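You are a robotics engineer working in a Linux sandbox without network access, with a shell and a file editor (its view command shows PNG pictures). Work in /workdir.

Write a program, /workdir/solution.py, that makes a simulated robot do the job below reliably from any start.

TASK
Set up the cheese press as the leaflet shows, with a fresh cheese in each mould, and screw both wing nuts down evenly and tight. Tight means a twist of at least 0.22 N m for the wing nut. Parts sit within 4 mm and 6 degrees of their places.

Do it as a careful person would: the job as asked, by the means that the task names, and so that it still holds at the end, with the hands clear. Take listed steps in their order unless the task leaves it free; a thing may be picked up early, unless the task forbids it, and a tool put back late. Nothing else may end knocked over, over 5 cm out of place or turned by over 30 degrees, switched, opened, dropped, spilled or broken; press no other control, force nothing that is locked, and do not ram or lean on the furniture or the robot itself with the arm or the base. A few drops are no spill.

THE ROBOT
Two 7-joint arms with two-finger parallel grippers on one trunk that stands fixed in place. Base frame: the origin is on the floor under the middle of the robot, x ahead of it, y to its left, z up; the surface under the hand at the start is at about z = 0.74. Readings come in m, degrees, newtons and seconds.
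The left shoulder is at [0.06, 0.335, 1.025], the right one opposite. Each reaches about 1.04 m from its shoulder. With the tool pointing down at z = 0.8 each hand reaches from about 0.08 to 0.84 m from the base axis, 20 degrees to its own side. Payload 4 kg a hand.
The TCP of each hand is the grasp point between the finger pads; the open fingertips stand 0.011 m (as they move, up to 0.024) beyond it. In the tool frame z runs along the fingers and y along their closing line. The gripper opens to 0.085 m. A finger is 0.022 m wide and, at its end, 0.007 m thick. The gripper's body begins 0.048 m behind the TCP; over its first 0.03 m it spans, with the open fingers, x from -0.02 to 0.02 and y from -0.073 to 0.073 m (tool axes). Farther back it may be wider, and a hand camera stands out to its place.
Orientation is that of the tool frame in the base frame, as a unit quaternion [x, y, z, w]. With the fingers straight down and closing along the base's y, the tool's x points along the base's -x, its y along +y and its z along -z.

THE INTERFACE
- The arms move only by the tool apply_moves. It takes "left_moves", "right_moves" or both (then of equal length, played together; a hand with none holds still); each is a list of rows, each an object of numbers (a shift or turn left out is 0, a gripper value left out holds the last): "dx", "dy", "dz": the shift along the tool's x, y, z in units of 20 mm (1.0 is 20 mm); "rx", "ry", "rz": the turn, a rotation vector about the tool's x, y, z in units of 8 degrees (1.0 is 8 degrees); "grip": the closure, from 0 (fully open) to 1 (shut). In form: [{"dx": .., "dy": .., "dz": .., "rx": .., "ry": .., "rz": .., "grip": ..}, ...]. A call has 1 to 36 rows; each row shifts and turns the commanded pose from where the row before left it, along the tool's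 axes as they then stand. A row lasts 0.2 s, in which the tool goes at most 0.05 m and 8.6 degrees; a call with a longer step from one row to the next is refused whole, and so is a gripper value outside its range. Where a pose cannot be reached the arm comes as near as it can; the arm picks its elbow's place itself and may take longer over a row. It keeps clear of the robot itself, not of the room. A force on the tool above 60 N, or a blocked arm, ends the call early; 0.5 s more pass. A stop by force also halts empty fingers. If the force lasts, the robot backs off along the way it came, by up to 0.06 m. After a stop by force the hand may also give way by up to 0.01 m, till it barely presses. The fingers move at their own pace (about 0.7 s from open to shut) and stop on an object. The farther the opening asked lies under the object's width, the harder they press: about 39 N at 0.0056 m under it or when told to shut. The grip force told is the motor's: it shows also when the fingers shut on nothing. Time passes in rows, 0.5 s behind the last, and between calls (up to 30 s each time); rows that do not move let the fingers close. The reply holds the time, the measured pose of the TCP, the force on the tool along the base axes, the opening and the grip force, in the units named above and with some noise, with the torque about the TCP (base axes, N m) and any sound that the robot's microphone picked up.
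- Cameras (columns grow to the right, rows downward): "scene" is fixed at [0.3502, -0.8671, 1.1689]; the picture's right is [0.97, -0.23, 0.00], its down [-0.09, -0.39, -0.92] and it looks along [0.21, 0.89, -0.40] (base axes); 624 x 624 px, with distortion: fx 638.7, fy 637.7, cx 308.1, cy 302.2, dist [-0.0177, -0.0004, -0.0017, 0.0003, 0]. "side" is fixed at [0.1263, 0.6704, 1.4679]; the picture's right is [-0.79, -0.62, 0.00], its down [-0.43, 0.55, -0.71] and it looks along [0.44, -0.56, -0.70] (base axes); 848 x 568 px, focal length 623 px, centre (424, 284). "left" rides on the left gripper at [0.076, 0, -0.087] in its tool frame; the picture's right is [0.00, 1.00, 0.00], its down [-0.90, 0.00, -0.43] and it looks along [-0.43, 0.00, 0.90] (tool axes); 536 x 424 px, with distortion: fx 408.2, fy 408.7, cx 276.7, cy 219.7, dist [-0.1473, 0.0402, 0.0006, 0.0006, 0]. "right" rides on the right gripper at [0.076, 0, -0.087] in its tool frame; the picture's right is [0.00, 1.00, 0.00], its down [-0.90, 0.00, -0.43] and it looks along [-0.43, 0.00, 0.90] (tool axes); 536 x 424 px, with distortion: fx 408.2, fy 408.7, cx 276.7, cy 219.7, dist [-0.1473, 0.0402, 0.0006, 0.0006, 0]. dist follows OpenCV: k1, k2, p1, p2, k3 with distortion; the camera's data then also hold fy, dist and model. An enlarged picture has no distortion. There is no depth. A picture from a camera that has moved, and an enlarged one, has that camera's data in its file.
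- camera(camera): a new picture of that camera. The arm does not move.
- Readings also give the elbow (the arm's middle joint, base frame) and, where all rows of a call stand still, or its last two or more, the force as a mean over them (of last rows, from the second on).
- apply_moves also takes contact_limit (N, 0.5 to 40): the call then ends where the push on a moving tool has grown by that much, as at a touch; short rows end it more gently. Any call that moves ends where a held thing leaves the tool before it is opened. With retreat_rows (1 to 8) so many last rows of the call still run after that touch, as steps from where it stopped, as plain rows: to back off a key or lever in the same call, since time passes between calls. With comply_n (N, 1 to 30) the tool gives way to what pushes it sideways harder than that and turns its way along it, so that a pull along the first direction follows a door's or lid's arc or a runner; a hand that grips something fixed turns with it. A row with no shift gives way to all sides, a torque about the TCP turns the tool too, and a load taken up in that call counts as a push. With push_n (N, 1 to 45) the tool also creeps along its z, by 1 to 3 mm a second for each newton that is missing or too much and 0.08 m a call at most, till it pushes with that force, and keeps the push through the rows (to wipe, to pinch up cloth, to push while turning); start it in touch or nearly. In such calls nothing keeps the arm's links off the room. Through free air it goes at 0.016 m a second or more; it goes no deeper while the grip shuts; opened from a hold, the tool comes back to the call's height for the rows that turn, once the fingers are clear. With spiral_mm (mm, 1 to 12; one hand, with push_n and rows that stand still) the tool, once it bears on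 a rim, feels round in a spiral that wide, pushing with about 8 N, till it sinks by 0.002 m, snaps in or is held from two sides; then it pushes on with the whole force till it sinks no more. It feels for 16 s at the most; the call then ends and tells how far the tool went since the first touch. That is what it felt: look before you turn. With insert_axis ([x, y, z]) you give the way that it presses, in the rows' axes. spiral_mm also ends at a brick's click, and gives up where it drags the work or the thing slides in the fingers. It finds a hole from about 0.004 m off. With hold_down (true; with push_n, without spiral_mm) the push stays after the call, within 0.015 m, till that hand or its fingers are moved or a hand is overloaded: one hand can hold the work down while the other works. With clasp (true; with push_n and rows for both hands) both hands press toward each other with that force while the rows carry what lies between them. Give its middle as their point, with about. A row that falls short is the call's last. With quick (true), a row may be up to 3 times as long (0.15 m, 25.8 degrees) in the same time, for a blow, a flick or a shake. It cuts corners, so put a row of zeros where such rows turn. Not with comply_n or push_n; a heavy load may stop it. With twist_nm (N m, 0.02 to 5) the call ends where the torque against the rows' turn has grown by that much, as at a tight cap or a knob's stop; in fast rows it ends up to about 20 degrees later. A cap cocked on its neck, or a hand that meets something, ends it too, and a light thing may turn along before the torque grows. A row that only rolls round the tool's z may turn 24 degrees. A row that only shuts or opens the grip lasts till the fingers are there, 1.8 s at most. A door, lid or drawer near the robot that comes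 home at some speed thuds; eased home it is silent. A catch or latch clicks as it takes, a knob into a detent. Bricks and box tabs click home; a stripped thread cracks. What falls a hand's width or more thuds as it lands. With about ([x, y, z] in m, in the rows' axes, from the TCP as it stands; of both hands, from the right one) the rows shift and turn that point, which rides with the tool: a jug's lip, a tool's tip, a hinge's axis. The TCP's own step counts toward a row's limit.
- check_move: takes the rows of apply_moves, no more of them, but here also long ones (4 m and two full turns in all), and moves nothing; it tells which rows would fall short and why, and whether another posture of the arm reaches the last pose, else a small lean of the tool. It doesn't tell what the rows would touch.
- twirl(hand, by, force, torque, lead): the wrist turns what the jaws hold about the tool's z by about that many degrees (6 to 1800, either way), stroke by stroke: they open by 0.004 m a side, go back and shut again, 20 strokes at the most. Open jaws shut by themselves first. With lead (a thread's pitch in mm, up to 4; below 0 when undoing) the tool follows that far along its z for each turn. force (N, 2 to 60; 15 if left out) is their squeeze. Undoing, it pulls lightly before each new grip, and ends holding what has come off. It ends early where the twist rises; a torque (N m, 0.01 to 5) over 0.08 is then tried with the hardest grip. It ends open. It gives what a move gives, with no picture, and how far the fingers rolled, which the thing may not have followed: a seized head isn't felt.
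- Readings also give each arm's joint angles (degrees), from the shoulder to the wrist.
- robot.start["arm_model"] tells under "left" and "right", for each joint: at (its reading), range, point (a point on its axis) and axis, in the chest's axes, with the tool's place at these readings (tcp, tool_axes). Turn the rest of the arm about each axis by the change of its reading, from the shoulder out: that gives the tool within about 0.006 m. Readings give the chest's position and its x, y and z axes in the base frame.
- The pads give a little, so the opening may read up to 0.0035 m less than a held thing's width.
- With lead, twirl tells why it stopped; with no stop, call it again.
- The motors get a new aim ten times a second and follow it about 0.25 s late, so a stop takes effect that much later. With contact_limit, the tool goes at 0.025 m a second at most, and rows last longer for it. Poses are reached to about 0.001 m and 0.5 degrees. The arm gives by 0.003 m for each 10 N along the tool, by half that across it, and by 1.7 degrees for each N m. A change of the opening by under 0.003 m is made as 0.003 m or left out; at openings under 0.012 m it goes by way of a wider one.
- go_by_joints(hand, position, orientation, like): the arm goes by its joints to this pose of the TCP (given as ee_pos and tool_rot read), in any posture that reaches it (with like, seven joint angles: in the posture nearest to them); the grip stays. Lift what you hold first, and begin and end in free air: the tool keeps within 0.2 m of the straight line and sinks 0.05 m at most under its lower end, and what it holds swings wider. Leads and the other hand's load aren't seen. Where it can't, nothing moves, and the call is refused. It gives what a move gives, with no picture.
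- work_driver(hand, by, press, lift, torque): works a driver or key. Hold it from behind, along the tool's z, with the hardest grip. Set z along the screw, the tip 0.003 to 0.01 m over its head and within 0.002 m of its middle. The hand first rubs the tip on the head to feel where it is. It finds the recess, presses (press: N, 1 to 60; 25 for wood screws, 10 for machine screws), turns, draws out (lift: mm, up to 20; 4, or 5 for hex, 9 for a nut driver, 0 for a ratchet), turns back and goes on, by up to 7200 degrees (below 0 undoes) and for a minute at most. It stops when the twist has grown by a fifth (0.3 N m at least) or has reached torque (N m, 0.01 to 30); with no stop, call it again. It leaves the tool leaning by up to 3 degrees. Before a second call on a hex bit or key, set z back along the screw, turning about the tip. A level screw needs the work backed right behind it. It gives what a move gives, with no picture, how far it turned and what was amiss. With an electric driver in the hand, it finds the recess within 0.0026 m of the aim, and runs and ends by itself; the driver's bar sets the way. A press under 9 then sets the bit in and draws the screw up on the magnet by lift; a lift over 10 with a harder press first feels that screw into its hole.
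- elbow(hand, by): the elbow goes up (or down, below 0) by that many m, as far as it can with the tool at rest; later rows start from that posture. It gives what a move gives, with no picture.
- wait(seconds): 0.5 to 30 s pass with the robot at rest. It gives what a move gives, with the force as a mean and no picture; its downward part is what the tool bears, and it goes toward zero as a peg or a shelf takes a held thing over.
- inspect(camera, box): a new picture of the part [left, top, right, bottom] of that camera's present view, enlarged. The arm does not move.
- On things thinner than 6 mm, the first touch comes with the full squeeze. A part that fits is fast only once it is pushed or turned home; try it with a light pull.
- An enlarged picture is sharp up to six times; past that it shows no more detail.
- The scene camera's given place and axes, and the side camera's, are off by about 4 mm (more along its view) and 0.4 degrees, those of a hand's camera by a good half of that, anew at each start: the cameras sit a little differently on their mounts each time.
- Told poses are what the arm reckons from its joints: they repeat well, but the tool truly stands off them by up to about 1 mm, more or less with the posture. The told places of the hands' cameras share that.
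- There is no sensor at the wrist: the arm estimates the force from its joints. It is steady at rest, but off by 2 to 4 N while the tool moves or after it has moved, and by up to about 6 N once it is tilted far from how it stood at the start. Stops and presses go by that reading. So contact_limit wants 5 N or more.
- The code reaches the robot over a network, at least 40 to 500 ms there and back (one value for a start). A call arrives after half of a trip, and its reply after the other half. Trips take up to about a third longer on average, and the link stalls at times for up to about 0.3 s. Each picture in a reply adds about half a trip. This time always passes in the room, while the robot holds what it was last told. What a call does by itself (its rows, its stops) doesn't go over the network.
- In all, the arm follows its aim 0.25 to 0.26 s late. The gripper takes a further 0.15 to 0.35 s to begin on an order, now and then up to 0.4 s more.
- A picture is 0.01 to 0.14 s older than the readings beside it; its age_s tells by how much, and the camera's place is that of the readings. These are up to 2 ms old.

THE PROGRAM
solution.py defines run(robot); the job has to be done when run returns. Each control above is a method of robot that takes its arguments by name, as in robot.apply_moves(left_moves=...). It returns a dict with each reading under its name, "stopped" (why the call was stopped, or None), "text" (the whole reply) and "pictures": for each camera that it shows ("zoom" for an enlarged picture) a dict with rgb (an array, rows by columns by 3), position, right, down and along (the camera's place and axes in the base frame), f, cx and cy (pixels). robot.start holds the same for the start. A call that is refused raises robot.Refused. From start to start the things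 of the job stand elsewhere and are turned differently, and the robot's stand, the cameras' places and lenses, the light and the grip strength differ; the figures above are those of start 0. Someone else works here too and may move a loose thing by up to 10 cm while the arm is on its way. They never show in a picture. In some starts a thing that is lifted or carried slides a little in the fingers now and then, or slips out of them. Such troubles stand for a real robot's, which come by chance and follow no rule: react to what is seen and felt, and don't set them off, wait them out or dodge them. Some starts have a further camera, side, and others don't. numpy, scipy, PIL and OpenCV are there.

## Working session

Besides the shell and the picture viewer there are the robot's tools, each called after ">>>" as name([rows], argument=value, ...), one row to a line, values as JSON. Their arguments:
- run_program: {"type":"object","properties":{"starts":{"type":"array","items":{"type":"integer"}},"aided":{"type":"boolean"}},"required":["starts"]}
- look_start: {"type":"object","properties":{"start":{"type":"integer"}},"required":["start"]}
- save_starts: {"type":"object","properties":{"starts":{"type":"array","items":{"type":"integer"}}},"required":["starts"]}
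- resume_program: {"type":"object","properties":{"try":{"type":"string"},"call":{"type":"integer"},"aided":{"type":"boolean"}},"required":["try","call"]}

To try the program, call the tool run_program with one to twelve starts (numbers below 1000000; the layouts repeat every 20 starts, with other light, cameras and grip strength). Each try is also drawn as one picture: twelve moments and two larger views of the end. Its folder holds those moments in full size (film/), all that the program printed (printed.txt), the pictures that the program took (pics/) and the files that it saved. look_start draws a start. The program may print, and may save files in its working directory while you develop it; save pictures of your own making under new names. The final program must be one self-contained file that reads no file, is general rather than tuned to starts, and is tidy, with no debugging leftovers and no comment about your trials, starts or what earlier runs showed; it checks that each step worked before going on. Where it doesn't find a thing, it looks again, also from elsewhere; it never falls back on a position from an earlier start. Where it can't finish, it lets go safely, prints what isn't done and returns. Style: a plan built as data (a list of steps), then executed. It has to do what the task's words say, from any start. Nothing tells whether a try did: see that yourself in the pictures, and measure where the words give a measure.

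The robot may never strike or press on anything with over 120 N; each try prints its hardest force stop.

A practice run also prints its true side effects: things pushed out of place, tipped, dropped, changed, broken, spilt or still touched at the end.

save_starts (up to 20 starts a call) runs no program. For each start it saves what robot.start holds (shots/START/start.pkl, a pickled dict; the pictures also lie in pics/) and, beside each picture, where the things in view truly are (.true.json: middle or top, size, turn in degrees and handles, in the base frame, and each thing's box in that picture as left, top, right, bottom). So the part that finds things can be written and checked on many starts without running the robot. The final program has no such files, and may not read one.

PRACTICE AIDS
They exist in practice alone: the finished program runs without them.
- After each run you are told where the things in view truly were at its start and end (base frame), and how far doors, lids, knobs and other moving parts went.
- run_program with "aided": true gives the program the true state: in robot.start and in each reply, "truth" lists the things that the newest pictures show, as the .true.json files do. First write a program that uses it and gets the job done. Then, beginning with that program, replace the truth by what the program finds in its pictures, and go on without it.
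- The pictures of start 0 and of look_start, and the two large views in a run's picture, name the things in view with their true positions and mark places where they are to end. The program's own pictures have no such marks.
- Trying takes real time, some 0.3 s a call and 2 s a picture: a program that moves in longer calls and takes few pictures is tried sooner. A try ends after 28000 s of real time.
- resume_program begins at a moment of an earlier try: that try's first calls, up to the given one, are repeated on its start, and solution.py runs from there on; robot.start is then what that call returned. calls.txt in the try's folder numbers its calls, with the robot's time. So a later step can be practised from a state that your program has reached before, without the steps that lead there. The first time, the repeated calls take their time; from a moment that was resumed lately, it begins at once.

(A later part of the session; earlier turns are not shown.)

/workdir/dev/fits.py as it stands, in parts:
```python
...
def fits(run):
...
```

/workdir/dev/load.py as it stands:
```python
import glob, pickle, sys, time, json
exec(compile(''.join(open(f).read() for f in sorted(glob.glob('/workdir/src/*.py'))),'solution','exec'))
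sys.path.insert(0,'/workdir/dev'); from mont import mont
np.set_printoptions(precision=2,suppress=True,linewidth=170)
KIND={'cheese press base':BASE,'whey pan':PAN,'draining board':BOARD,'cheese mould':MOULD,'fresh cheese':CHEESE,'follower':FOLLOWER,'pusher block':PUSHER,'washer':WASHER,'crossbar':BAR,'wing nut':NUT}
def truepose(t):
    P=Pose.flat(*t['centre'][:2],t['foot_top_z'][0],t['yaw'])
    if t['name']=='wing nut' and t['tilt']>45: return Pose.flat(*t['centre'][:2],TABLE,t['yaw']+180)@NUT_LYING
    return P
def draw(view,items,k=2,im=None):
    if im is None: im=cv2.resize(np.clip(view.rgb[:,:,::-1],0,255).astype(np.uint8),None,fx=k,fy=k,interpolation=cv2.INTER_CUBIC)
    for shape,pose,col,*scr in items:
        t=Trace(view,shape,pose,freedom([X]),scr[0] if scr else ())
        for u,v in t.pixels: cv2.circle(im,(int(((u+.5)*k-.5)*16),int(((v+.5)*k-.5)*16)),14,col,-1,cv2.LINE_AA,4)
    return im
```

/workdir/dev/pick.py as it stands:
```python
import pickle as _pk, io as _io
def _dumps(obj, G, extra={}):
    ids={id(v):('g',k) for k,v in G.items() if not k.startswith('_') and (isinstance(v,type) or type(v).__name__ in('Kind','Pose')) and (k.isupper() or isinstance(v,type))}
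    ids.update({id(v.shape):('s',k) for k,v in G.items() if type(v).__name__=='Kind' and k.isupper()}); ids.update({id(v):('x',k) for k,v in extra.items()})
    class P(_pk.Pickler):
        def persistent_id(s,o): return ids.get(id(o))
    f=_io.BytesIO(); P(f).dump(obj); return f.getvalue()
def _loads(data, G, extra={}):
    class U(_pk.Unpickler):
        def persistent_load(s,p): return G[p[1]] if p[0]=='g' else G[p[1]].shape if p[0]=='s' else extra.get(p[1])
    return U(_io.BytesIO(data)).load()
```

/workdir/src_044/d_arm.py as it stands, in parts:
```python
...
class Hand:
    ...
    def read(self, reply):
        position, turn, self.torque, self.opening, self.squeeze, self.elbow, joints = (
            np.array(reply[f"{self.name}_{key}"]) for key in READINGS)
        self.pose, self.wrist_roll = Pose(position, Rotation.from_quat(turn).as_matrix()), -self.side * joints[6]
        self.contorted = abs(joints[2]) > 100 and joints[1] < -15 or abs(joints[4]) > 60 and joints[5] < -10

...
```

```bash
cd /workdir; for s in 112 113; do echo == $s; grep -E "centre|DONE [0-9] |DONE 10|locate (base|whey|drain)|feel off" runs/044_start$s/log.txt | sed -n 1,60p | cut -c1-130; done
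```

```text
== 112
29 47s DONE 0 find the parts cpu 48
32 84s    #12 locate whey pan q 0.54 seen 0.61 doubt 0.18 dist 205 moved (0.1 1.8 0.0) (0.0 0.0 0.1) 
32 84s    #12 locate whey pan q 0.49 seen 0.62 doubt 0.22 dist 205 moved (0.2 1.3 0.0) (0.0 0.0 0.1) 
33 89s    feel off (-0.5 -0.5 0.2) rot (0.2 0.2 0.2) F [-0.3 -1.9  1.2]
38 97s    #13 locate base q 0.62 seen 0.33 doubt 0.22 dist 316 moved (0.9 2.4 0.0) (0.0 0.0 -0.0) 
40 102s    #14 locate base q 0.46 seen 0.28 doubt 0.27 dist 211 moved (1.1 0.5 0.0) (0.0 0.0 0.5) 
40 102s    #14 locate base q 0.43 seen 0.28 doubt 0.29 dist 211 moved (0.9 0.3 0.0) (0.0 0.0 -0.6) 
40 102s    #14 locate base q 0.49 seen 0.60 doubt 0.17 dist 318 moved (-0.9 -0.2 0.0) (0.0 0.0 -0.5) 
42 111s    feel off (-0.3 0.1 -0.5) rot (-0.0 0.2 0.1) F [-0.9 -0.3 -0.8]
47 115s    #16 locate whey pan q 0.54 seen 0.55 doubt 0.18 dist 188 moved (0.1 0.2 0.0) (0.0 0.0 -0.0) 
47 115s    #16 locate whey pan q 0.54 seen 0.55 doubt 0.18 dist 188 moved (0.1 0.2 0.0) (0.0 0.0 -0.0) 
47 115s DONE 1 fit the whey pan cpu 52
51 126s    #17 locate draining board q 0.56 seen 0.75 doubt 0.13 dist 185 moved (2.5 0.5 0.0) (0.0 0.0 0.1) 
52 130s    feel off (0.4 -0.1 -0.2) rot (-0.3 0.0 -0.3) F [ 1.2 -0.4  2.6]
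57 139s    #18 locate whey pan q 0.70 seen 0.33 doubt 0.21 dist 162 moved (-1.8 -3.1 0.0) (0.0 0.0 0.3) 
59 145s    feel off (-0.1 0.5 -0.3) rot (0.1 -0.2 -0.0) F [ 0.2 -0.1  2.1]
61 148s    feel off (0.5 0.4 0.4) rot (0.1 -0.3 0.1) F [1.3 1.8 3.2]
62 148s    #20 centre base q 0.44 seen 0.19 doubt 0.25 dist 173 moved (2.6 1.6 0.0) (0.0 0.0 0.0) 
64 151s    feel off (0.5 -0.4 0.1) rot (-0.2 0.0 0.1) F [ 1.3 -0.4  0.1]
64 151s  centre (2.2 0.7 0.1)
68 155s    #21 locate draining board q 0.58 seen 0.57 doubt 0.15 dist 173 moved (1.1 -1.6 0.0) (0.0 0.0 -0.1) 
68 155s DONE 2 fit the draining board cpu 56
72 168s    feel off (-0.3 -0.3 -0.4) rot (-0.1 -0.1 -0.1) F [-1.1 -1.2  1.8]
77 177s    #23 locate draining board q 0.56 seen 0.42 doubt 0.18 dist 191 moved (-1.6 1.1 0.0) (0.0 0.0 -0.2) 
79 183s    feel off (-0.2 -0.1 -0.6) rot (0.1 0.0 -0.1) F [-2.  -0.9  0.4]
80 183s    #24 centre base q 0.42 seen 0.32 doubt 0.31 dist 211 moved (0.6 1.6 0.0) (0.0 0.0 1.6) 
82 186s    feel off (-0.4 0.2 0.0) rot (0.1 0.0 -0.1) F [-2.1 -1.2  0.8]
82 186s  centre (-0.9 2.1 0.0)
86 190s DONE 3 fit the right mould cpu 58
89 198s    feel off (-0.6 0.2 -0.9) rot (-0.2 -0.0 0.1) F [ 1.4 -1.6  1.5]
94 207s    #27 locate draining board q 0.54 seen 0.35 doubt 0.21 dist 164 moved (-0.9 0.6 0.0) (0.0 0.0 0.2) 
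94 207s    #27 locate draining board q 0.53 seen 0.35 doubt 0.21 dist 164 moved (-0.9 0.6 0.0) (0.0 0.0 0.2) 
96 213s    feel off (-0.4 0.2 -0.1) rot (-0.0 0.2 -0.2) F [ 0.1 -1.5 -0.4]
97 213s    #28 centre base q 0.43 seen 0.17 doubt 0.57 dist 165 moved (3.4 2.1 0.0) (0.0 0.0 0.6) 
99 216s    feel off (0.1 0.2 -0.4) rot (-0.0 0.2 -0.2) F [ 0.3 -0.4  0. ]
99 216s  centre (0.6 2.1 -0.4)
103 220s DONE 4 fit the left mould cpu 61
106 229s    feel off (-1.3 -0.1 0.0) rot (0.3 -0.2 0.0) F [-0.7 -1.9  1. ]
119 250s    feel off (-0.3 0.2 0.1) rot (0.2 0.0 -0.0) F [-1.  -0.8 -0.8]
121 253s    feel off (0.3 0.1 -0.2) rot (0.2 0.0 -0.0) F [-1.5 -1.9  0.4]
126 257s DONE 5 fit the right cheese cpu 63
129 267s    feel off (-0.0 0.0 -0.3) rot (-0.0 0.2 0.3) F [ 0.  -0.5 -0.2]
144 289s    feel off (-0.5 0.8 -0.3) rot (-0.0 -0.2 0.1) F [-0.3 -1.2 -0.1]
146 292s    feel off (-0.3 0.8 -0.8) rot (-0.0 -0.2 0.1) F [-0.1 -1.3 -0.3]
151 296s DONE 6 fit the left cheese cpu 65
154 306s    feel off (0.0 0.5 -0.4) rot (-0.1 -0.2 0.0) F [-0.6 -0.7  1.4]
160 317s    feel off (0.3 -0.4 -0.3) rot (0.2 -0.0 -0.0) F [-1.2 -1.7  0.8]
165 322s DONE 7 fit the right follower cpu 67
169 335s    feel off (0.2 0.1 -0.0) rot (-0.0 0.0 -0.1) F [1.4 1.2 3.9]
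175 346s    feel off (0.2 -0.0 0.2) rot (0.0 0.2 0.2) F [ 1.5 -0.2  5.3]
180 350s DONE 8 fit the left follower cpu 69
183 358s    feel off (-0.5 0.6 -0.9) rot (0.2 -0.2 -0.1) F [ 1.7 -0.7  3.9]
190 371s    feel off (-0.1 0.5 -1.1) rot (-0.0 0.1 -0.2) F [0.9 0.9 1.9]
192 373s    feel off (0.3 0.5 -0.1) rot (0.0 0.2 -0.2) F [0.5 0.6 4.7]
193 373s    #51 centre base q 0.57 seen 0.19 doubt 0.37 dist 219 moved (4.7 2.5 0.0) (0.0 0.0 -0.1) 
195 376s    feel off (-0.0 0.4 0.3) rot (0.0 0.2 -0.2) F [ 0.5 -1.5  3.1]
195 376s  centre (1.3 1.9 0.3)
199 380s DONE 9 fit the right pusher block cpu 70
202 388s    feel off (0.6 -0.4 -0.6) rot (0.1 -0.1 -0.1) F [ 2.7 -0.1  3.6]
209 401s    feel off (-0.4 0.5 -0.8) rot (-0.2 -0.0 0.0) F [ 0.2 -0.3  2.2]
== 113
53 137s DONE 0 find the parts cpu 50
56 147s    #20 locate whey pan q 0.61 seen 0.65 doubt 0.16 dist 200 moved (0.6 2.2 0.0) (0.0 0.0 0.0) 
57 152s    feel off (0.3 0.2 -0.9) rot (0.3 0.2 0.2) F [0.4 0.  1.3]
62 161s    #21 locate base q 0.54 seen 0.42 doubt 0.21 dist 311 moved (0.1 1.3 0.0) (0.0 0.0 0.2) 
62 161s    #21 locate base q 0.54 seen 0.42 doubt 0.21 dist 311 moved (0.1 1.3 0.0) (0.0 0.0 0.2) 
64 164s    #22 locate base q 0.54 seen 0.36 doubt 0.21 dist 305 moved (-0.3 1.1 0.0) (0.0 0.0 -0.1) 
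64 164s    #22 locate base q 0.50 seen 0.36 doubt 0.21 dist 305 moved (-0.5 0.6 0.0) (0.0 0.0 -0.3) 
64 164s    #22 locate base q 0.49 seen 0.77 doubt 0.15 dist 312 moved (0.2 -0.9 0.0) (0.0 0.0 -0.0) 
66 175s    feel off (-0.1 0.3 -0.0) rot (0.1 0.2 -0.0) F [ 0.1  0.3 -1. ]
71 180s    #24 locate whey pan q 0.51 seen 0.59 doubt 0.17 dist 182 moved (0.1 -0.1 0.0) (0.0 0.0 0.2) 
71 180s    #24 locate whey pan q 0.51 seen 0.59 doubt 0.17 dist 182 moved (0.1 -0.1 0.0) (0.0 0.0 0.2) 
71 180s DONE 1 fit the whey pan cpu 53
78 207s    #25 locate draining board q 0.51 seen 0.75 doubt 0.14 dist 188 moved (0.3 0.9 0.0) (0.0 0.0 -0.4) 
78 207s    #25 locate draining board q 0.51 seen 0.75 doubt 0.14 dist 188 moved (0.3 0.9 0.0) (0.0 0.0 -0.4) 
79 211s    feel off (-0.3 -0.1 0.1) rot (0.0 -0.1 -0.2) F [1.  0.7 1.7]
84 221s    #26 locate whey pan q 0.67 seen 0.30 doubt 0.22 dist 165 moved (-0.4 -1.8 0.0) (0.0 0.0 -0.3) 
86 226s    feel off (-0.1 -0.0 -0.2) rot (0.1 0.1 -0.1) F [ 1.4 -0.6  1.2]
88 230s    feel off (0.1 -0.0 0.1) rot (0.0 0.1 -0.1) F [1.2 0.2 1.8]
89 230s    #28 centre base q 0.47 seen 0.27 doubt 0.23 dist 177 moved (0.1 -2.1 0.0) (0.0 0.0 0.0) 
91 233s    feel off (0.8 0.6 0.5) rot (0.1 0.1 -0.1) F [1.3 1.4 0.5]
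91 233s  centre (1.3 -1.3 0.5)
95 237s    #29 locate draining board q 0.52 seen 0.62 doubt 0.15 dist 176 moved (0.3 -1.4 0.0) (0.0 0.0 0.1) 
95 237s    #29 locate draining board q 0.57 seen 0.55 doubt 0.15 dist 176 moved (0.2 -1.5 0.0) (0.0 0.0 0.1) 
95 237s DONE 2 fit the draining board cpu 57
99 252s    feel off (0.1 0.1 -0.4) rot (-0.1 -0.1 0.1) F [-0.9  0.9  0.9]
104 261s    #31 locate draining board q 0.51 seen 0.35 doubt 0.20 dist 183 moved (-0.6 0.8 0.0) (0.0 0.0 0.1) 
104 261s    #31 locate draining board q 0.49 seen 0.36 doubt 0.20 dist 183 moved (-0.3 0.9 0.0) (0.0 0.0 -0.2) 
106 268s    feel off (0.3 0.1 0.3) rot (0.0 -0.1 0.1) F [0.3 0.2 0.8]
107 268s    #32 centre base q 0.47 seen 0.31 doubt 0.25 dist 206 moved (0.1 1.2 0.0) (0.0 0.0 -0.1) 
109 271s    feel off (0.8 0.4 -0.3) rot (0.0 -0.1 0.1) F [-0.3  0.5  1.9]
109 271s  centre (-0.1 2.2 -0.3)
113 275s DONE 3 fit the right mould cpu 60
116 285s    feel off (0.7 -0.0 -0.6) rot (-0.1 0.1 -0.2) F [-0.1  0.2  1.5]
121 296s    #35 locate draining board q 0.54 seen 0.39 doubt 0.24 dist 153 moved (1.5 1.5 0.0) (0.0 0.0 1.5) 
121 296s    #35 locate draining board q 0.55 seen 0.37 doubt 0.24 dist 153 moved (1.5 1.5 0.0) (0.0 0.0 1.6) 
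123 304s    feel off (0.4 -0.3 0.4) rot (0.0 0.2 -0.1) F [ 0.5 -0.1  0.4]
124 304s    #36 centre base q 0.47 seen 0.17 doubt 0.44 dist 174 moved (-1.3 1.4 0.0) (0.0 0.0 -1.2) 
126 307s    feel off (0.5 -0.6 0.6) rot (0.0 0.2 -0.1) F [-0.1 -0.1  0. ]
126 307s  centre (-0.2 1.3 0.6)
130 311s DONE 4 fit the left mould cpu 63
133 320s    feel off (-0.3 0.5 0.4) rot (0.1 0.1 0.0) F [1.  1.5 1.2]
139 333s    feel off (-0.1 -0.2 -0.5) rot (0.4 0.1 0.2) F [-0.5  1.3  0.7]
141 336s    feel off (-0.4 0.2 -0.3) rot (0.1 0.1 0.0) F [-0.9  1.6  0.4]
146 341s DONE 5 fit the right cheese cpu 64
149 348s    feel off (-0.2 0.2 -0.3) rot (0.1 -0.1 -0.2) F [-0.8  1.7  0.2]
155 360s    feel off (0.2 0.2 -1.1) rot (0.0 0.0 0.1) F [0.7 1.1 1.4]
157 363s    feel off (0.4 -0.5 -0.4) rot (-0.0 -0.1 0.1) F [ 1.   1.8 -0.5]
162 368s DONE 6 fit the left cheese cpu 66
165 378s    feel off (0.3 0.1 -0.2) rot (0.0 0.2 0.0) F [1.2 0.7 1.5]
171 390s    feel off (0.2 -0.5 0.0) rot (0.0 0.3 0.0) F [0.7 2.  0.7]
176 394s DONE 7 fit the right follower cpu 68
179 404s    feel off (-0.1 -0.4 0.1) rot (0.1 0.2 0.1) F [0.3 1.1 2.6]
185 418s    feel off (0.2 -0.1 0.3) rot (-0.1 -0.3 -0.1) F [-0.3  0.1  2.1]
190 422s DONE 8 fit the left follower cpu 70
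194 436s    feel off (0.4 0.2 -0.4) rot (0.0 -0.1 0.1) F [ 0.6 -0.6  1.8]
201 451s    feel off (0.1 0.2 -0.6) rot (-0.0 0.0 -0.0) F [ 2.2 -1.6  2.3]
203 454s    feel off (0.1 0.4 -0.1) rot (-0.0 0.0 -0.0) F [ 1.2 -0.1  2. ]
204 454s    #59 centre base q 0.50 seen 0.20 doubt 0.37 dist 222 moved (2.8 0.3 0.0) (0.0 0.0 -1.6) 
206 457s    feel off (-0.1 0.3 -0.1) rot (0.0 -0.1 -0.0) F [2.1 0.4 0.9]
206 457s  centre (-0.8 1.7 -0.1)
```

```bash
cd /workdir; python dev/eo.py 041 038 2>&1 | cut -c1-200; python - <<'EOF'
exec(open('/workdir/dev/fits.py').read())
F=fits('041_start79'); print([d['truth'] for d in F if d['truth']][5])
EOF
```

```text
 45 whe(-2.0 -1.1) 0.0 dra(-1.0 -0.0) 0.0 mou(-0.1  1.4) mou(-2.0  0.5) che(-1.1  1.4) che(-3.0  1.5) fol(-2.1  1.3) fol(-3.0  0.5) pus(-1.0  0.4) pus(-1.0  0.6)
 49 whe(-0.9  1.1) 0.0 dra(-1.9  1.2) 1.0 mou( 0.8  1.5) mou(-0.4  2.5) che(-0.1  1.6) che(-0.6  0.5) fol( 0.8  1.5) fol(-0.5  1.5) pus( 1.8  1.4) pus( 0.4  0.3)
 60 whe(-1.0  1.0) 0.0 dra(-2.0  1.0) 1.0 mou( 0.0  0.8) mou( 0.0  1.2) che(-1.0  1.8) che( 0.0  1.2) fol( 0.0  0.8) fol(-1.0  2.2) pus( 0.0  0.8) pus( 0.0  2.2)
 62 whe(-0.1  1.0) 0.0 dra(-0.2  2.0) 0.0 mou(-0.3  0.2) mou( 0.2  0.8) che(-0.2 -0.8) che( 1.2  0.9) fol(-0.3  0.2) fol( 0.2  0.8) pus(-0.3  0.2) pus( 0.2  0.8)
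 63 whe( 0.2 -1.0) 0.0 dra( 0.0  0.0)-1.0 mou( 0.4  1.0) mou( 1.5 -0.5) che( 1.6  0.3) che( 3.0 -2.2) fol( 2.6  0.5) fol( 2.7 -1.2) pus( 0.2 -2.2) pus(-0.2 -2.0)
 64 whe(-1.0 -0.0) 0.0 dra(-2.0 -0.0)-1.0 mou(-1.0  1.2) mou(-1.0  0.8) che(-1.0  1.2) che(-2.0 -0.2) fol(-0.0  0.2) fol(-1.0 -0.2) pus( 1.0  0.2) pus(-1.0 -1.2)
 66 whe( 1.0 -0.2) 1.0 dra( 0.2  1.0) 1.0 mou( 1.6  1.0) mou( 1.8  1.5) che( 2.6  0.8) che( 2.8  1.4) fol( 2.7  1.8) fol( 2.0  2.5) pus( 1.4 -0.0) pus( 0.8  1.7)
 67 whe(-0.1 -1.0)-1.0 dra(-1.0  0.1)-1.0 mou(-0.0  1.2) mou( 0.0 -1.2) che(-0.1  0.2) che( 1.1 -0.3) fol(-0.1  0.2) fol( 0.1 -0.2) pus(-0.0  1.2) pus( 0.1 -0.2)
 72 whe(-1.0 -1.0) 0.0 dra(-1.0  1.0) 0.0 mou( 1.0 -0.0) mou(-1.0  0.0) che(-1.0 -0.0) che(-1.0 -1.0) fol(-2.0 -1.0) fol(-1.0  1.0) pus( 0.0  1.0) pus( 1.0  1.0)
 73 whe( 2.0  0.0) 0.0 dra( 1.0 -1.0) 0.0 mou( 1.0  2.0) mou( 0.0  0.0) che( 0.0  2.0) che( 0.0  1.0) fol( 1.0  2.0) fol( 0.0  1.0) pus( 2.0 -0.0) pus( 1.0  0.0)
 75 whe(-1.0 -0.0) 1.0 dra( 2.0 -1.0) 1.0 mou( 1.0 -0.0) mou( 1.0  1.0) che( 1.0 -0.0) che( 1.0 -1.0) fol( 1.0  1.0) fol( 1.0  1.0) pus( 2.0 -2.0) pus( 0.0 -2.0)
 77 whe(-1.0  1.0) 0.0 dra(-1.0 -0.0) 0.0 mou(-0.0  1.2) mou(-1.0  0.8) che(-0.0  1.2) che(-1.0  0.8) fol( 1.0  0.2) fol( 0.0 -0.2) pus( 0.0 -1.8) pus(-1.0 -1.2)
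 61 whe(-0.0 -1.0) 0.0 dra( 1.0 -1.0) 2.0 mou( 1.0 -0.4) mou( 0.1  1.4) che( 0.9 -1.4) che(-0.9  2.4) fol( 0.9 -1.4) fol( 0.1  1.4) pus(-0.1 -1.4) pus( 1.0 -0.6)
 65 whe(-1.0 -1.0) 0.0 dra( 1.0  1.0) 0.0 mou(-0.0 -0.6) mou( 1.0 -0.4) che( 0.0 -1.6) che( 1.1 -1.4) fol(-1.0 -0.6) fol( 0.1 -1.4) pus(-0.0  0.4) pus(-1.0 -0.4)
 68 whe(-0.0  1.0) 0.0 dra( 2.0  0.0) 2.0 mou( 1.0  0.2) mou(-1.0  1.8) che(-1.0 -0.8) che(-2.0  2.8) fol(-1.0  0.2) fol(-2.0  1.8) pus( 2.0 -0.8) pus( 1.0 -0.2)
 69 whe(-1.1 -0.9) 0.0 dra(-1.9  1.2) 2.0 mou(-1.3  0.8) mou(-0.5  1.5) che(-0.4 -0.3) che( 0.3 -0.6) fol(-0.4 -0.3) fol(-0.6  0.5) pus( 0.8  1.5) pus( 0.5  1.3)
 70 whe(-1.0 -1.0) 0.0 dra( 0.0 -1.0) 1.0 mou( 1.0 -0.6) mou(-1.0  0.6) che( 1.0 -1.6) che(-1.0 -0.4) fol( 1.0 -1.6) fol( 0.0  0.6) pus(-1.0 -1.6) pus(-0.9 -1.4)
 71 whe(-1.0 -1.0)-1.0 dra(-2.0  0.0)-1.0 mou(-1.0  1.8) mou( 0.0  1.2) che( 0.0  1.8) che( 0.0  1.2) fol(-1.0  2.8) fol(-1.0  1.2) pus( 1.0 -0.2) pus(-0.0 -0.8)
 74 whe( 1.0 -0.0)-1.0 dra(-3.0  0.1) 0.0 mou( 1.0  0.6) mou( 0.0  0.4) che(-0.0 -0.4) che(-0.0 -1.6) fol( 1.0  0.6) fol( 0.0  0.4) pus(-1.0 -0.4) pus(-1.0 -1.6)
 76 whe(-1.1  0.9) 0.0 dra(-1.1  0.9) 1.0 mou(-0.3  1.0) mou(-1.1  2.9) che(-1.3  0.9) che(-2.1  2.8) fol(-1.3  0.9) fol(-3.0  1.8) pus( 0.7  1.1) pus(-0.9  0.9)
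 78 whe(-0.3 -0.9) 0.0 dra( 0.0  0.0) 0.0 mou(-0.5  0.1) mou(-0.5  0.2) che(-2.1 -1.4) che(-2.1 -1.4) fol(-1.8 -0.5) fol(-1.7 -0.4) pus( 1.1 -1.5) pus( 0.8  0.8)
 79 whe( 0.1 -2.0) 0.0 dra( 0.0  0.0) 0.0 mou(-0.0  0.4) mou( 0.0 -0.4) che(-0.0  0.4) che( 1.1 -1.4) fol(-0.0 -0.6) fol( 1.0 -0.4) pus( 0.0 -1.6) pus(-1.0 -0.4)
 80 whe(-1.0 -1.0) 0.0 dra(-2.0  0.0) 1.0 mou( 0.0  0.8) mou(-1.0  0.2) che(-1.0 -0.2) che(-1.0 -0.8) fol(-1.0 -0.2) fol(-1.0 -0.8) pus( 1.0 -0.2) pus(-0.0 -0.8)
 82 whe(-1.1  0.9) 0.0 dra(-2.1  0.8)-1.0 mou(-1.4  1.1) mou(-1.0  2.7) che(-1.5  2.0) che( 0.2  0.8) fol(-2.4  0.9) fol(-2.0  2.6) pus( 0.7  0.3) pus( 0.2  0.8)
{'name': 'cheese press base', 'centre': [0.512, 0.06, 0.819], 'size': [0.29, 0.136, 0.158], 'yaw': -92.0, 'tilt': 0, 'foot_top_z': [0.74, 0.898]}
```

```bash
cd /workdir; ls start0 start0/pics shots/0 shots/0/pics; python -c "
import json;d=json.load(open('/workdir/shots/0/pics/000_scene.true.json'));print({k:v for k,v in d.items() if k!='things'});[print(t) for t in d['things'][:3]]"; sed -n 75,211p src/f_planner.py
```

```text
shots/0:
pics
start.pkl

shots/0/pics:
000_left.json
000_left.png
000_left.true.json
000_right.json
000_right.png
000_right.true.json
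000_scene.json
000_scene.png
000_scene.true.json
000_side.json
000_side.png
000_side.true.json

start0:
pics

start0/pics:
000_left.json
000_left.png
000_right.json
000_right.png
000_scene.json
000_scene.png
000_side.json
000_side.png
{'time_s': 0.0}
{'name': 'cheese press base', 'centre': [0.609, 0.029, 0.819], 'size': [0.29, 0.136, 0.158], 'yaw': -89.0, 'tilt': 0, 'foot_top_z': [0.74, 0.898], 'box': [275, 201, 411, 362]}
{'name': 'whey pan', 'centre': [0.471, 0.118, 0.75], 'size': [0.182, 0.094, 0.02], 'yaw': -93.0, 'tilt': 0, 'foot_top_z': [0.74, 0.76], 'box': [210, 271, 277, 328]}
{'name': 'draining board', 'centre': [0.448, -0.094, 0.758], 'size': [0.173, 0.085, 0.036], 'yaw': -96.0, 'tilt': 0, 'foot_top_z': [0.74, 0.776], 'box': [214, 331, 283, 401]}

GRIPS = {key: ranked(grips) for key, grips in {
    (PAN, UPRIGHT): [*pinches((20, 46, 13), [180], 7, JAWS[PAN]), *pinches((-20, 46, 13), [0], 7, JAWS[PAN])],
    (BOARD, UPRIGHT): pinches((0, 0, 26), range(0, 180, 30), 17, JAWS[BOARD]),
    (MOULD, UPRIGHT): pinches((0, 0, 38), [0], 25, JAWS[MOULD]),
    (CHEESE, UPRIGHT): pinches((0, 0, 37), [0], 29, JAWS[CHEESE]),
    (FOLLOWER, UPRIGHT): pinches((0, 0, 23), [0], 15, JAWS[FOLLOWER]),
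    (PUSHER, UPRIGHT): pinches((0, 0, 20), [0], 10, JAWS[PUSHER]),
    (BAR, UPRIGHT): bar_grips(),
    (WASHER, ON_POST): pinches((0, 0, 2), [0], -4, JAWS[WASHER]),
    (WASHER, UPRIGHT): pinches((0, 0, 3.5), [0], 1.1, JAWS[WASHER]),
    (NUT, UPRIGHT): [*pinches((0, 0, 14), [90], 5, JAWS[NUT]), *pinches((0, 0, 6), [0], 1.5, JAWS[HUB], fine=False)],
    (NUT, NUT_LYING): lying_nut_grips(NUT_LYING, 16),
    (NUT, NUT_ROLLED): lying_nut_grips(NUT_ROLLED, 16.5),
    (NUT, NUT_SLUMPED): lying_nut_grips(NUT_SLUMPED, 18.8),
    (BAR, *BAR.tumbles): [grip for x in (-40, 0, 40) for grip in pinches(
        (x, 0, 26), (0, 180), 17, Jaws(0.02, 0.04, 0.0, 0.05), *BAR.tumbles, fine=False)],
    **{(kind, rest): tumbled_grips(kind, rest, height, JAWS[like])
       for kind, height, like in ((MOULD, 36, MOULD), (CHEESE, 30, CHEESE), (FOLLOWER, 6, DISC), (PUSHER, 20, PUSHER),
                                  (WASHER, 2, WASHER)) for rest in kind.tumbles}}.items()}


def resting_pose(goal, held):
    """The tool's pose that brings a part, held at this pose, to where it is let go."""
    return (goal.pose @ held.inverse()).shifted(goal.drop * Z)


class Planner:
    """Chooses hand, grip and goal for one thing, by way of free spots on the table if need be."""

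    def __init__(self, room, hands, thing, failures):
        self.room, self.hands, self.thing, self.failures = room, hands, thing, failures
        self.obstacles = room.obstacles([thing])

    def cheapest(self, hand, options, opening):
        """The cost and the choice of the best option: a choice, its own cost, and the tool's poses for it."""
        strained = []
        for choice, cost, tools in options:
            if hand.strain(tools[0]) < np.inf:
                cost += sum(norm(tools[0].p - failed.p) < 0.03 and norm(turn_of(tools[0].R.T @ failed.R)) < 25
                            for failed in self.failures)
                strained.append((cost + max(map(hand.strain, tools)), choice, tools))
        best = np.inf, None
        for cost, choice, tools in sorted(strained, key=lambda option: option[0]):
            above = [tools[0].shifted(rise * Z) for rise in (0.025, 0.055, 0.085, 0.12)]
            for share, poses in (1, tools), (0.5, above):
                if cost < best[0]:
                    cost += share * max(self.obstacles.squeeze(tool, opening) for tool in poses)
            if cost < best[0]:
                best = cost, choice
        return best

    def best_pick(self, hand, grip, pose, rest):
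        options = [(part, 0.0, [part @ grip.tool, (part @ grip.tool).shifted(APPROACH * Z)])
                   for part in look_alikes(self.thing.kind.period, pose, rest)]
        return self.cheapest(hand, options, grip.jaws.opening)

    def ways_to(self, goal):
        """The goals that come to the same as this one. A part that is let go at a slant settles on its foot."""
        kind = self.thing.kind
        slants = SLANTS[kind] if self.thing.rest.tilt and goal.rest is UPRIGHT and not goal.fine else ()
        slanted = [kind.tipped(slant) for slant in slants]
        for pose in look_alikes(0 if goal.swing else kind.period, goal.pose, goal.rest):
            yield goal._replace(pose=pose)
            for rest in slanted:
                yield goal._replace(pose=pose @ Pose(R=rest.R), drop=rest.p[2] + 0.0006)

    def best_goal(self, hand, grip, held, goals):
        options = []
        for goal in (way for goal in goals if grip.fine or not goal.fine for way in self.ways_to(goal)):
            tool = resting_pose(goal, held)
            tools = [tool, tool.shifted((goal.entry + HOVER) * Z)]
            tools += [tool.turned(-share * goal.swing * Z, goal.pose.p) for share in (0.5, 1) if goal.swing]
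            if abs(tool.R[2, 1]) < 0.75:
                options.append((goal, 0.017 * goal.pose.tilt * (goal.rest is UPRIGHT), tools))
        return self.cheapest(hand, options, grip.jaws.release)

    def best_carry(self, pose, rest, goals, limit, memory):
        """The cheapest single carry from a pose to one of the goals; memory keeps what the goals cost."""
        best = Carry(limit, *[None] * 5)
        for grip, hand in itertools.product(GRIPS[self.thing.kind, rest], self.hands):
            key = hand, grip.tool.p.tobytes(), grip.tool.R.tobytes(), grip.fine
            if grip.cost >= best.cost or memory.get(key, [0])[0] + grip.cost >= best.cost:
                continue
            cost, part = self.best_pick(hand, grip, pose, rest)
            if grip.cost + cost < best.cost:
                if key not in memory:
                    memory[key] = self.best_goal(hand, grip, grip.tool.inverse(), goals)
                if grip.cost + cost + memory[key][0] < best.cost:
                    best = Carry(grip.cost + cost + memory[key][0], hand, self.thing, grip, part, memory[key][1])
        return best

    def free_spots(self, rest):
        """Goals on the table, place by place. The fingers reach below a washer, so it is let go higher."""
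        drop = 0.0055 if self.thing.kind is WASHER else 0.0
        return [[Goal(pose, rest, drop=drop) for pose in poses] for poses in self.room.free_spots(self.thing, rest)]

    def stepping_stones(self, goals, rest, limit, places):
        """Free spots, at so many places at most, from which one carry leads to one of the goals."""
        stones, memory = [], {}
        for spots in self.free_spots(rest)[:8 * places] if goals else []:
            good = [spot for spot in spots if self.best_carry(spot.pose, rest, goals, limit, memory).cost < limit]
            stones, places = stones + good, places - bool(good)
            if not places:
                break
        return stones

    def on_its_side(self):
        """The rest in which the thing is put down if it cannot be stood up at once."""
        if self.thing.kind is NUT:
            return [NUT_ROLLED] * bool(self.thing.rest.tilt)
        return [rest for rest in self.thing.kind.tumbles if abs(rest.tilt - 90) < 1 and self.thing.rest.tilt]

    def spot_for_load(self, hand):
        """A free spot on the table on which the hand can put what it holds."""
        grip = hand.load.grip
        for rest in (UPRIGHT, *self.on_its_side()):
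            options = [self.best_goal(hand, grip, grip.tool.inverse(), spots) for spots in self.free_spots(rest)]
            options = [(cost + 0.03 * rank, goal) for rank, (cost, goal) in enumerate(options) if cost < np.inf]
            if options:
                return min(options, key=lambda option: option[0])[1]
        raise GiveUp(f"there is no room to put the {self.thing.kind.name} down")

    def next_carry(self, seat):
        """The first of the fewest carries that bring the thing to its seat, with easy ones preferred."""
        thing = self.thing
        for limit, places in (3.5, 5), (6.0, 5), (np.inf, 5), (np.inf, 150):
            goals = [seat]
            for rest in (UPRIGHT, *self.on_its_side(), None):
                carry = self.best_carry(thing.pose, thing.rest, goals, limit, {})
                if carry.cost < limit:
                    relays = (not carry.goal.fine) + bool(carry.goal.rest.tilt)
                    return carry._replace(cost=carry.cost + 10 * relays)
                if rest is None:
                    break
                goals = self.stepping_stones(goals, rest, limit, places)
        return None
```

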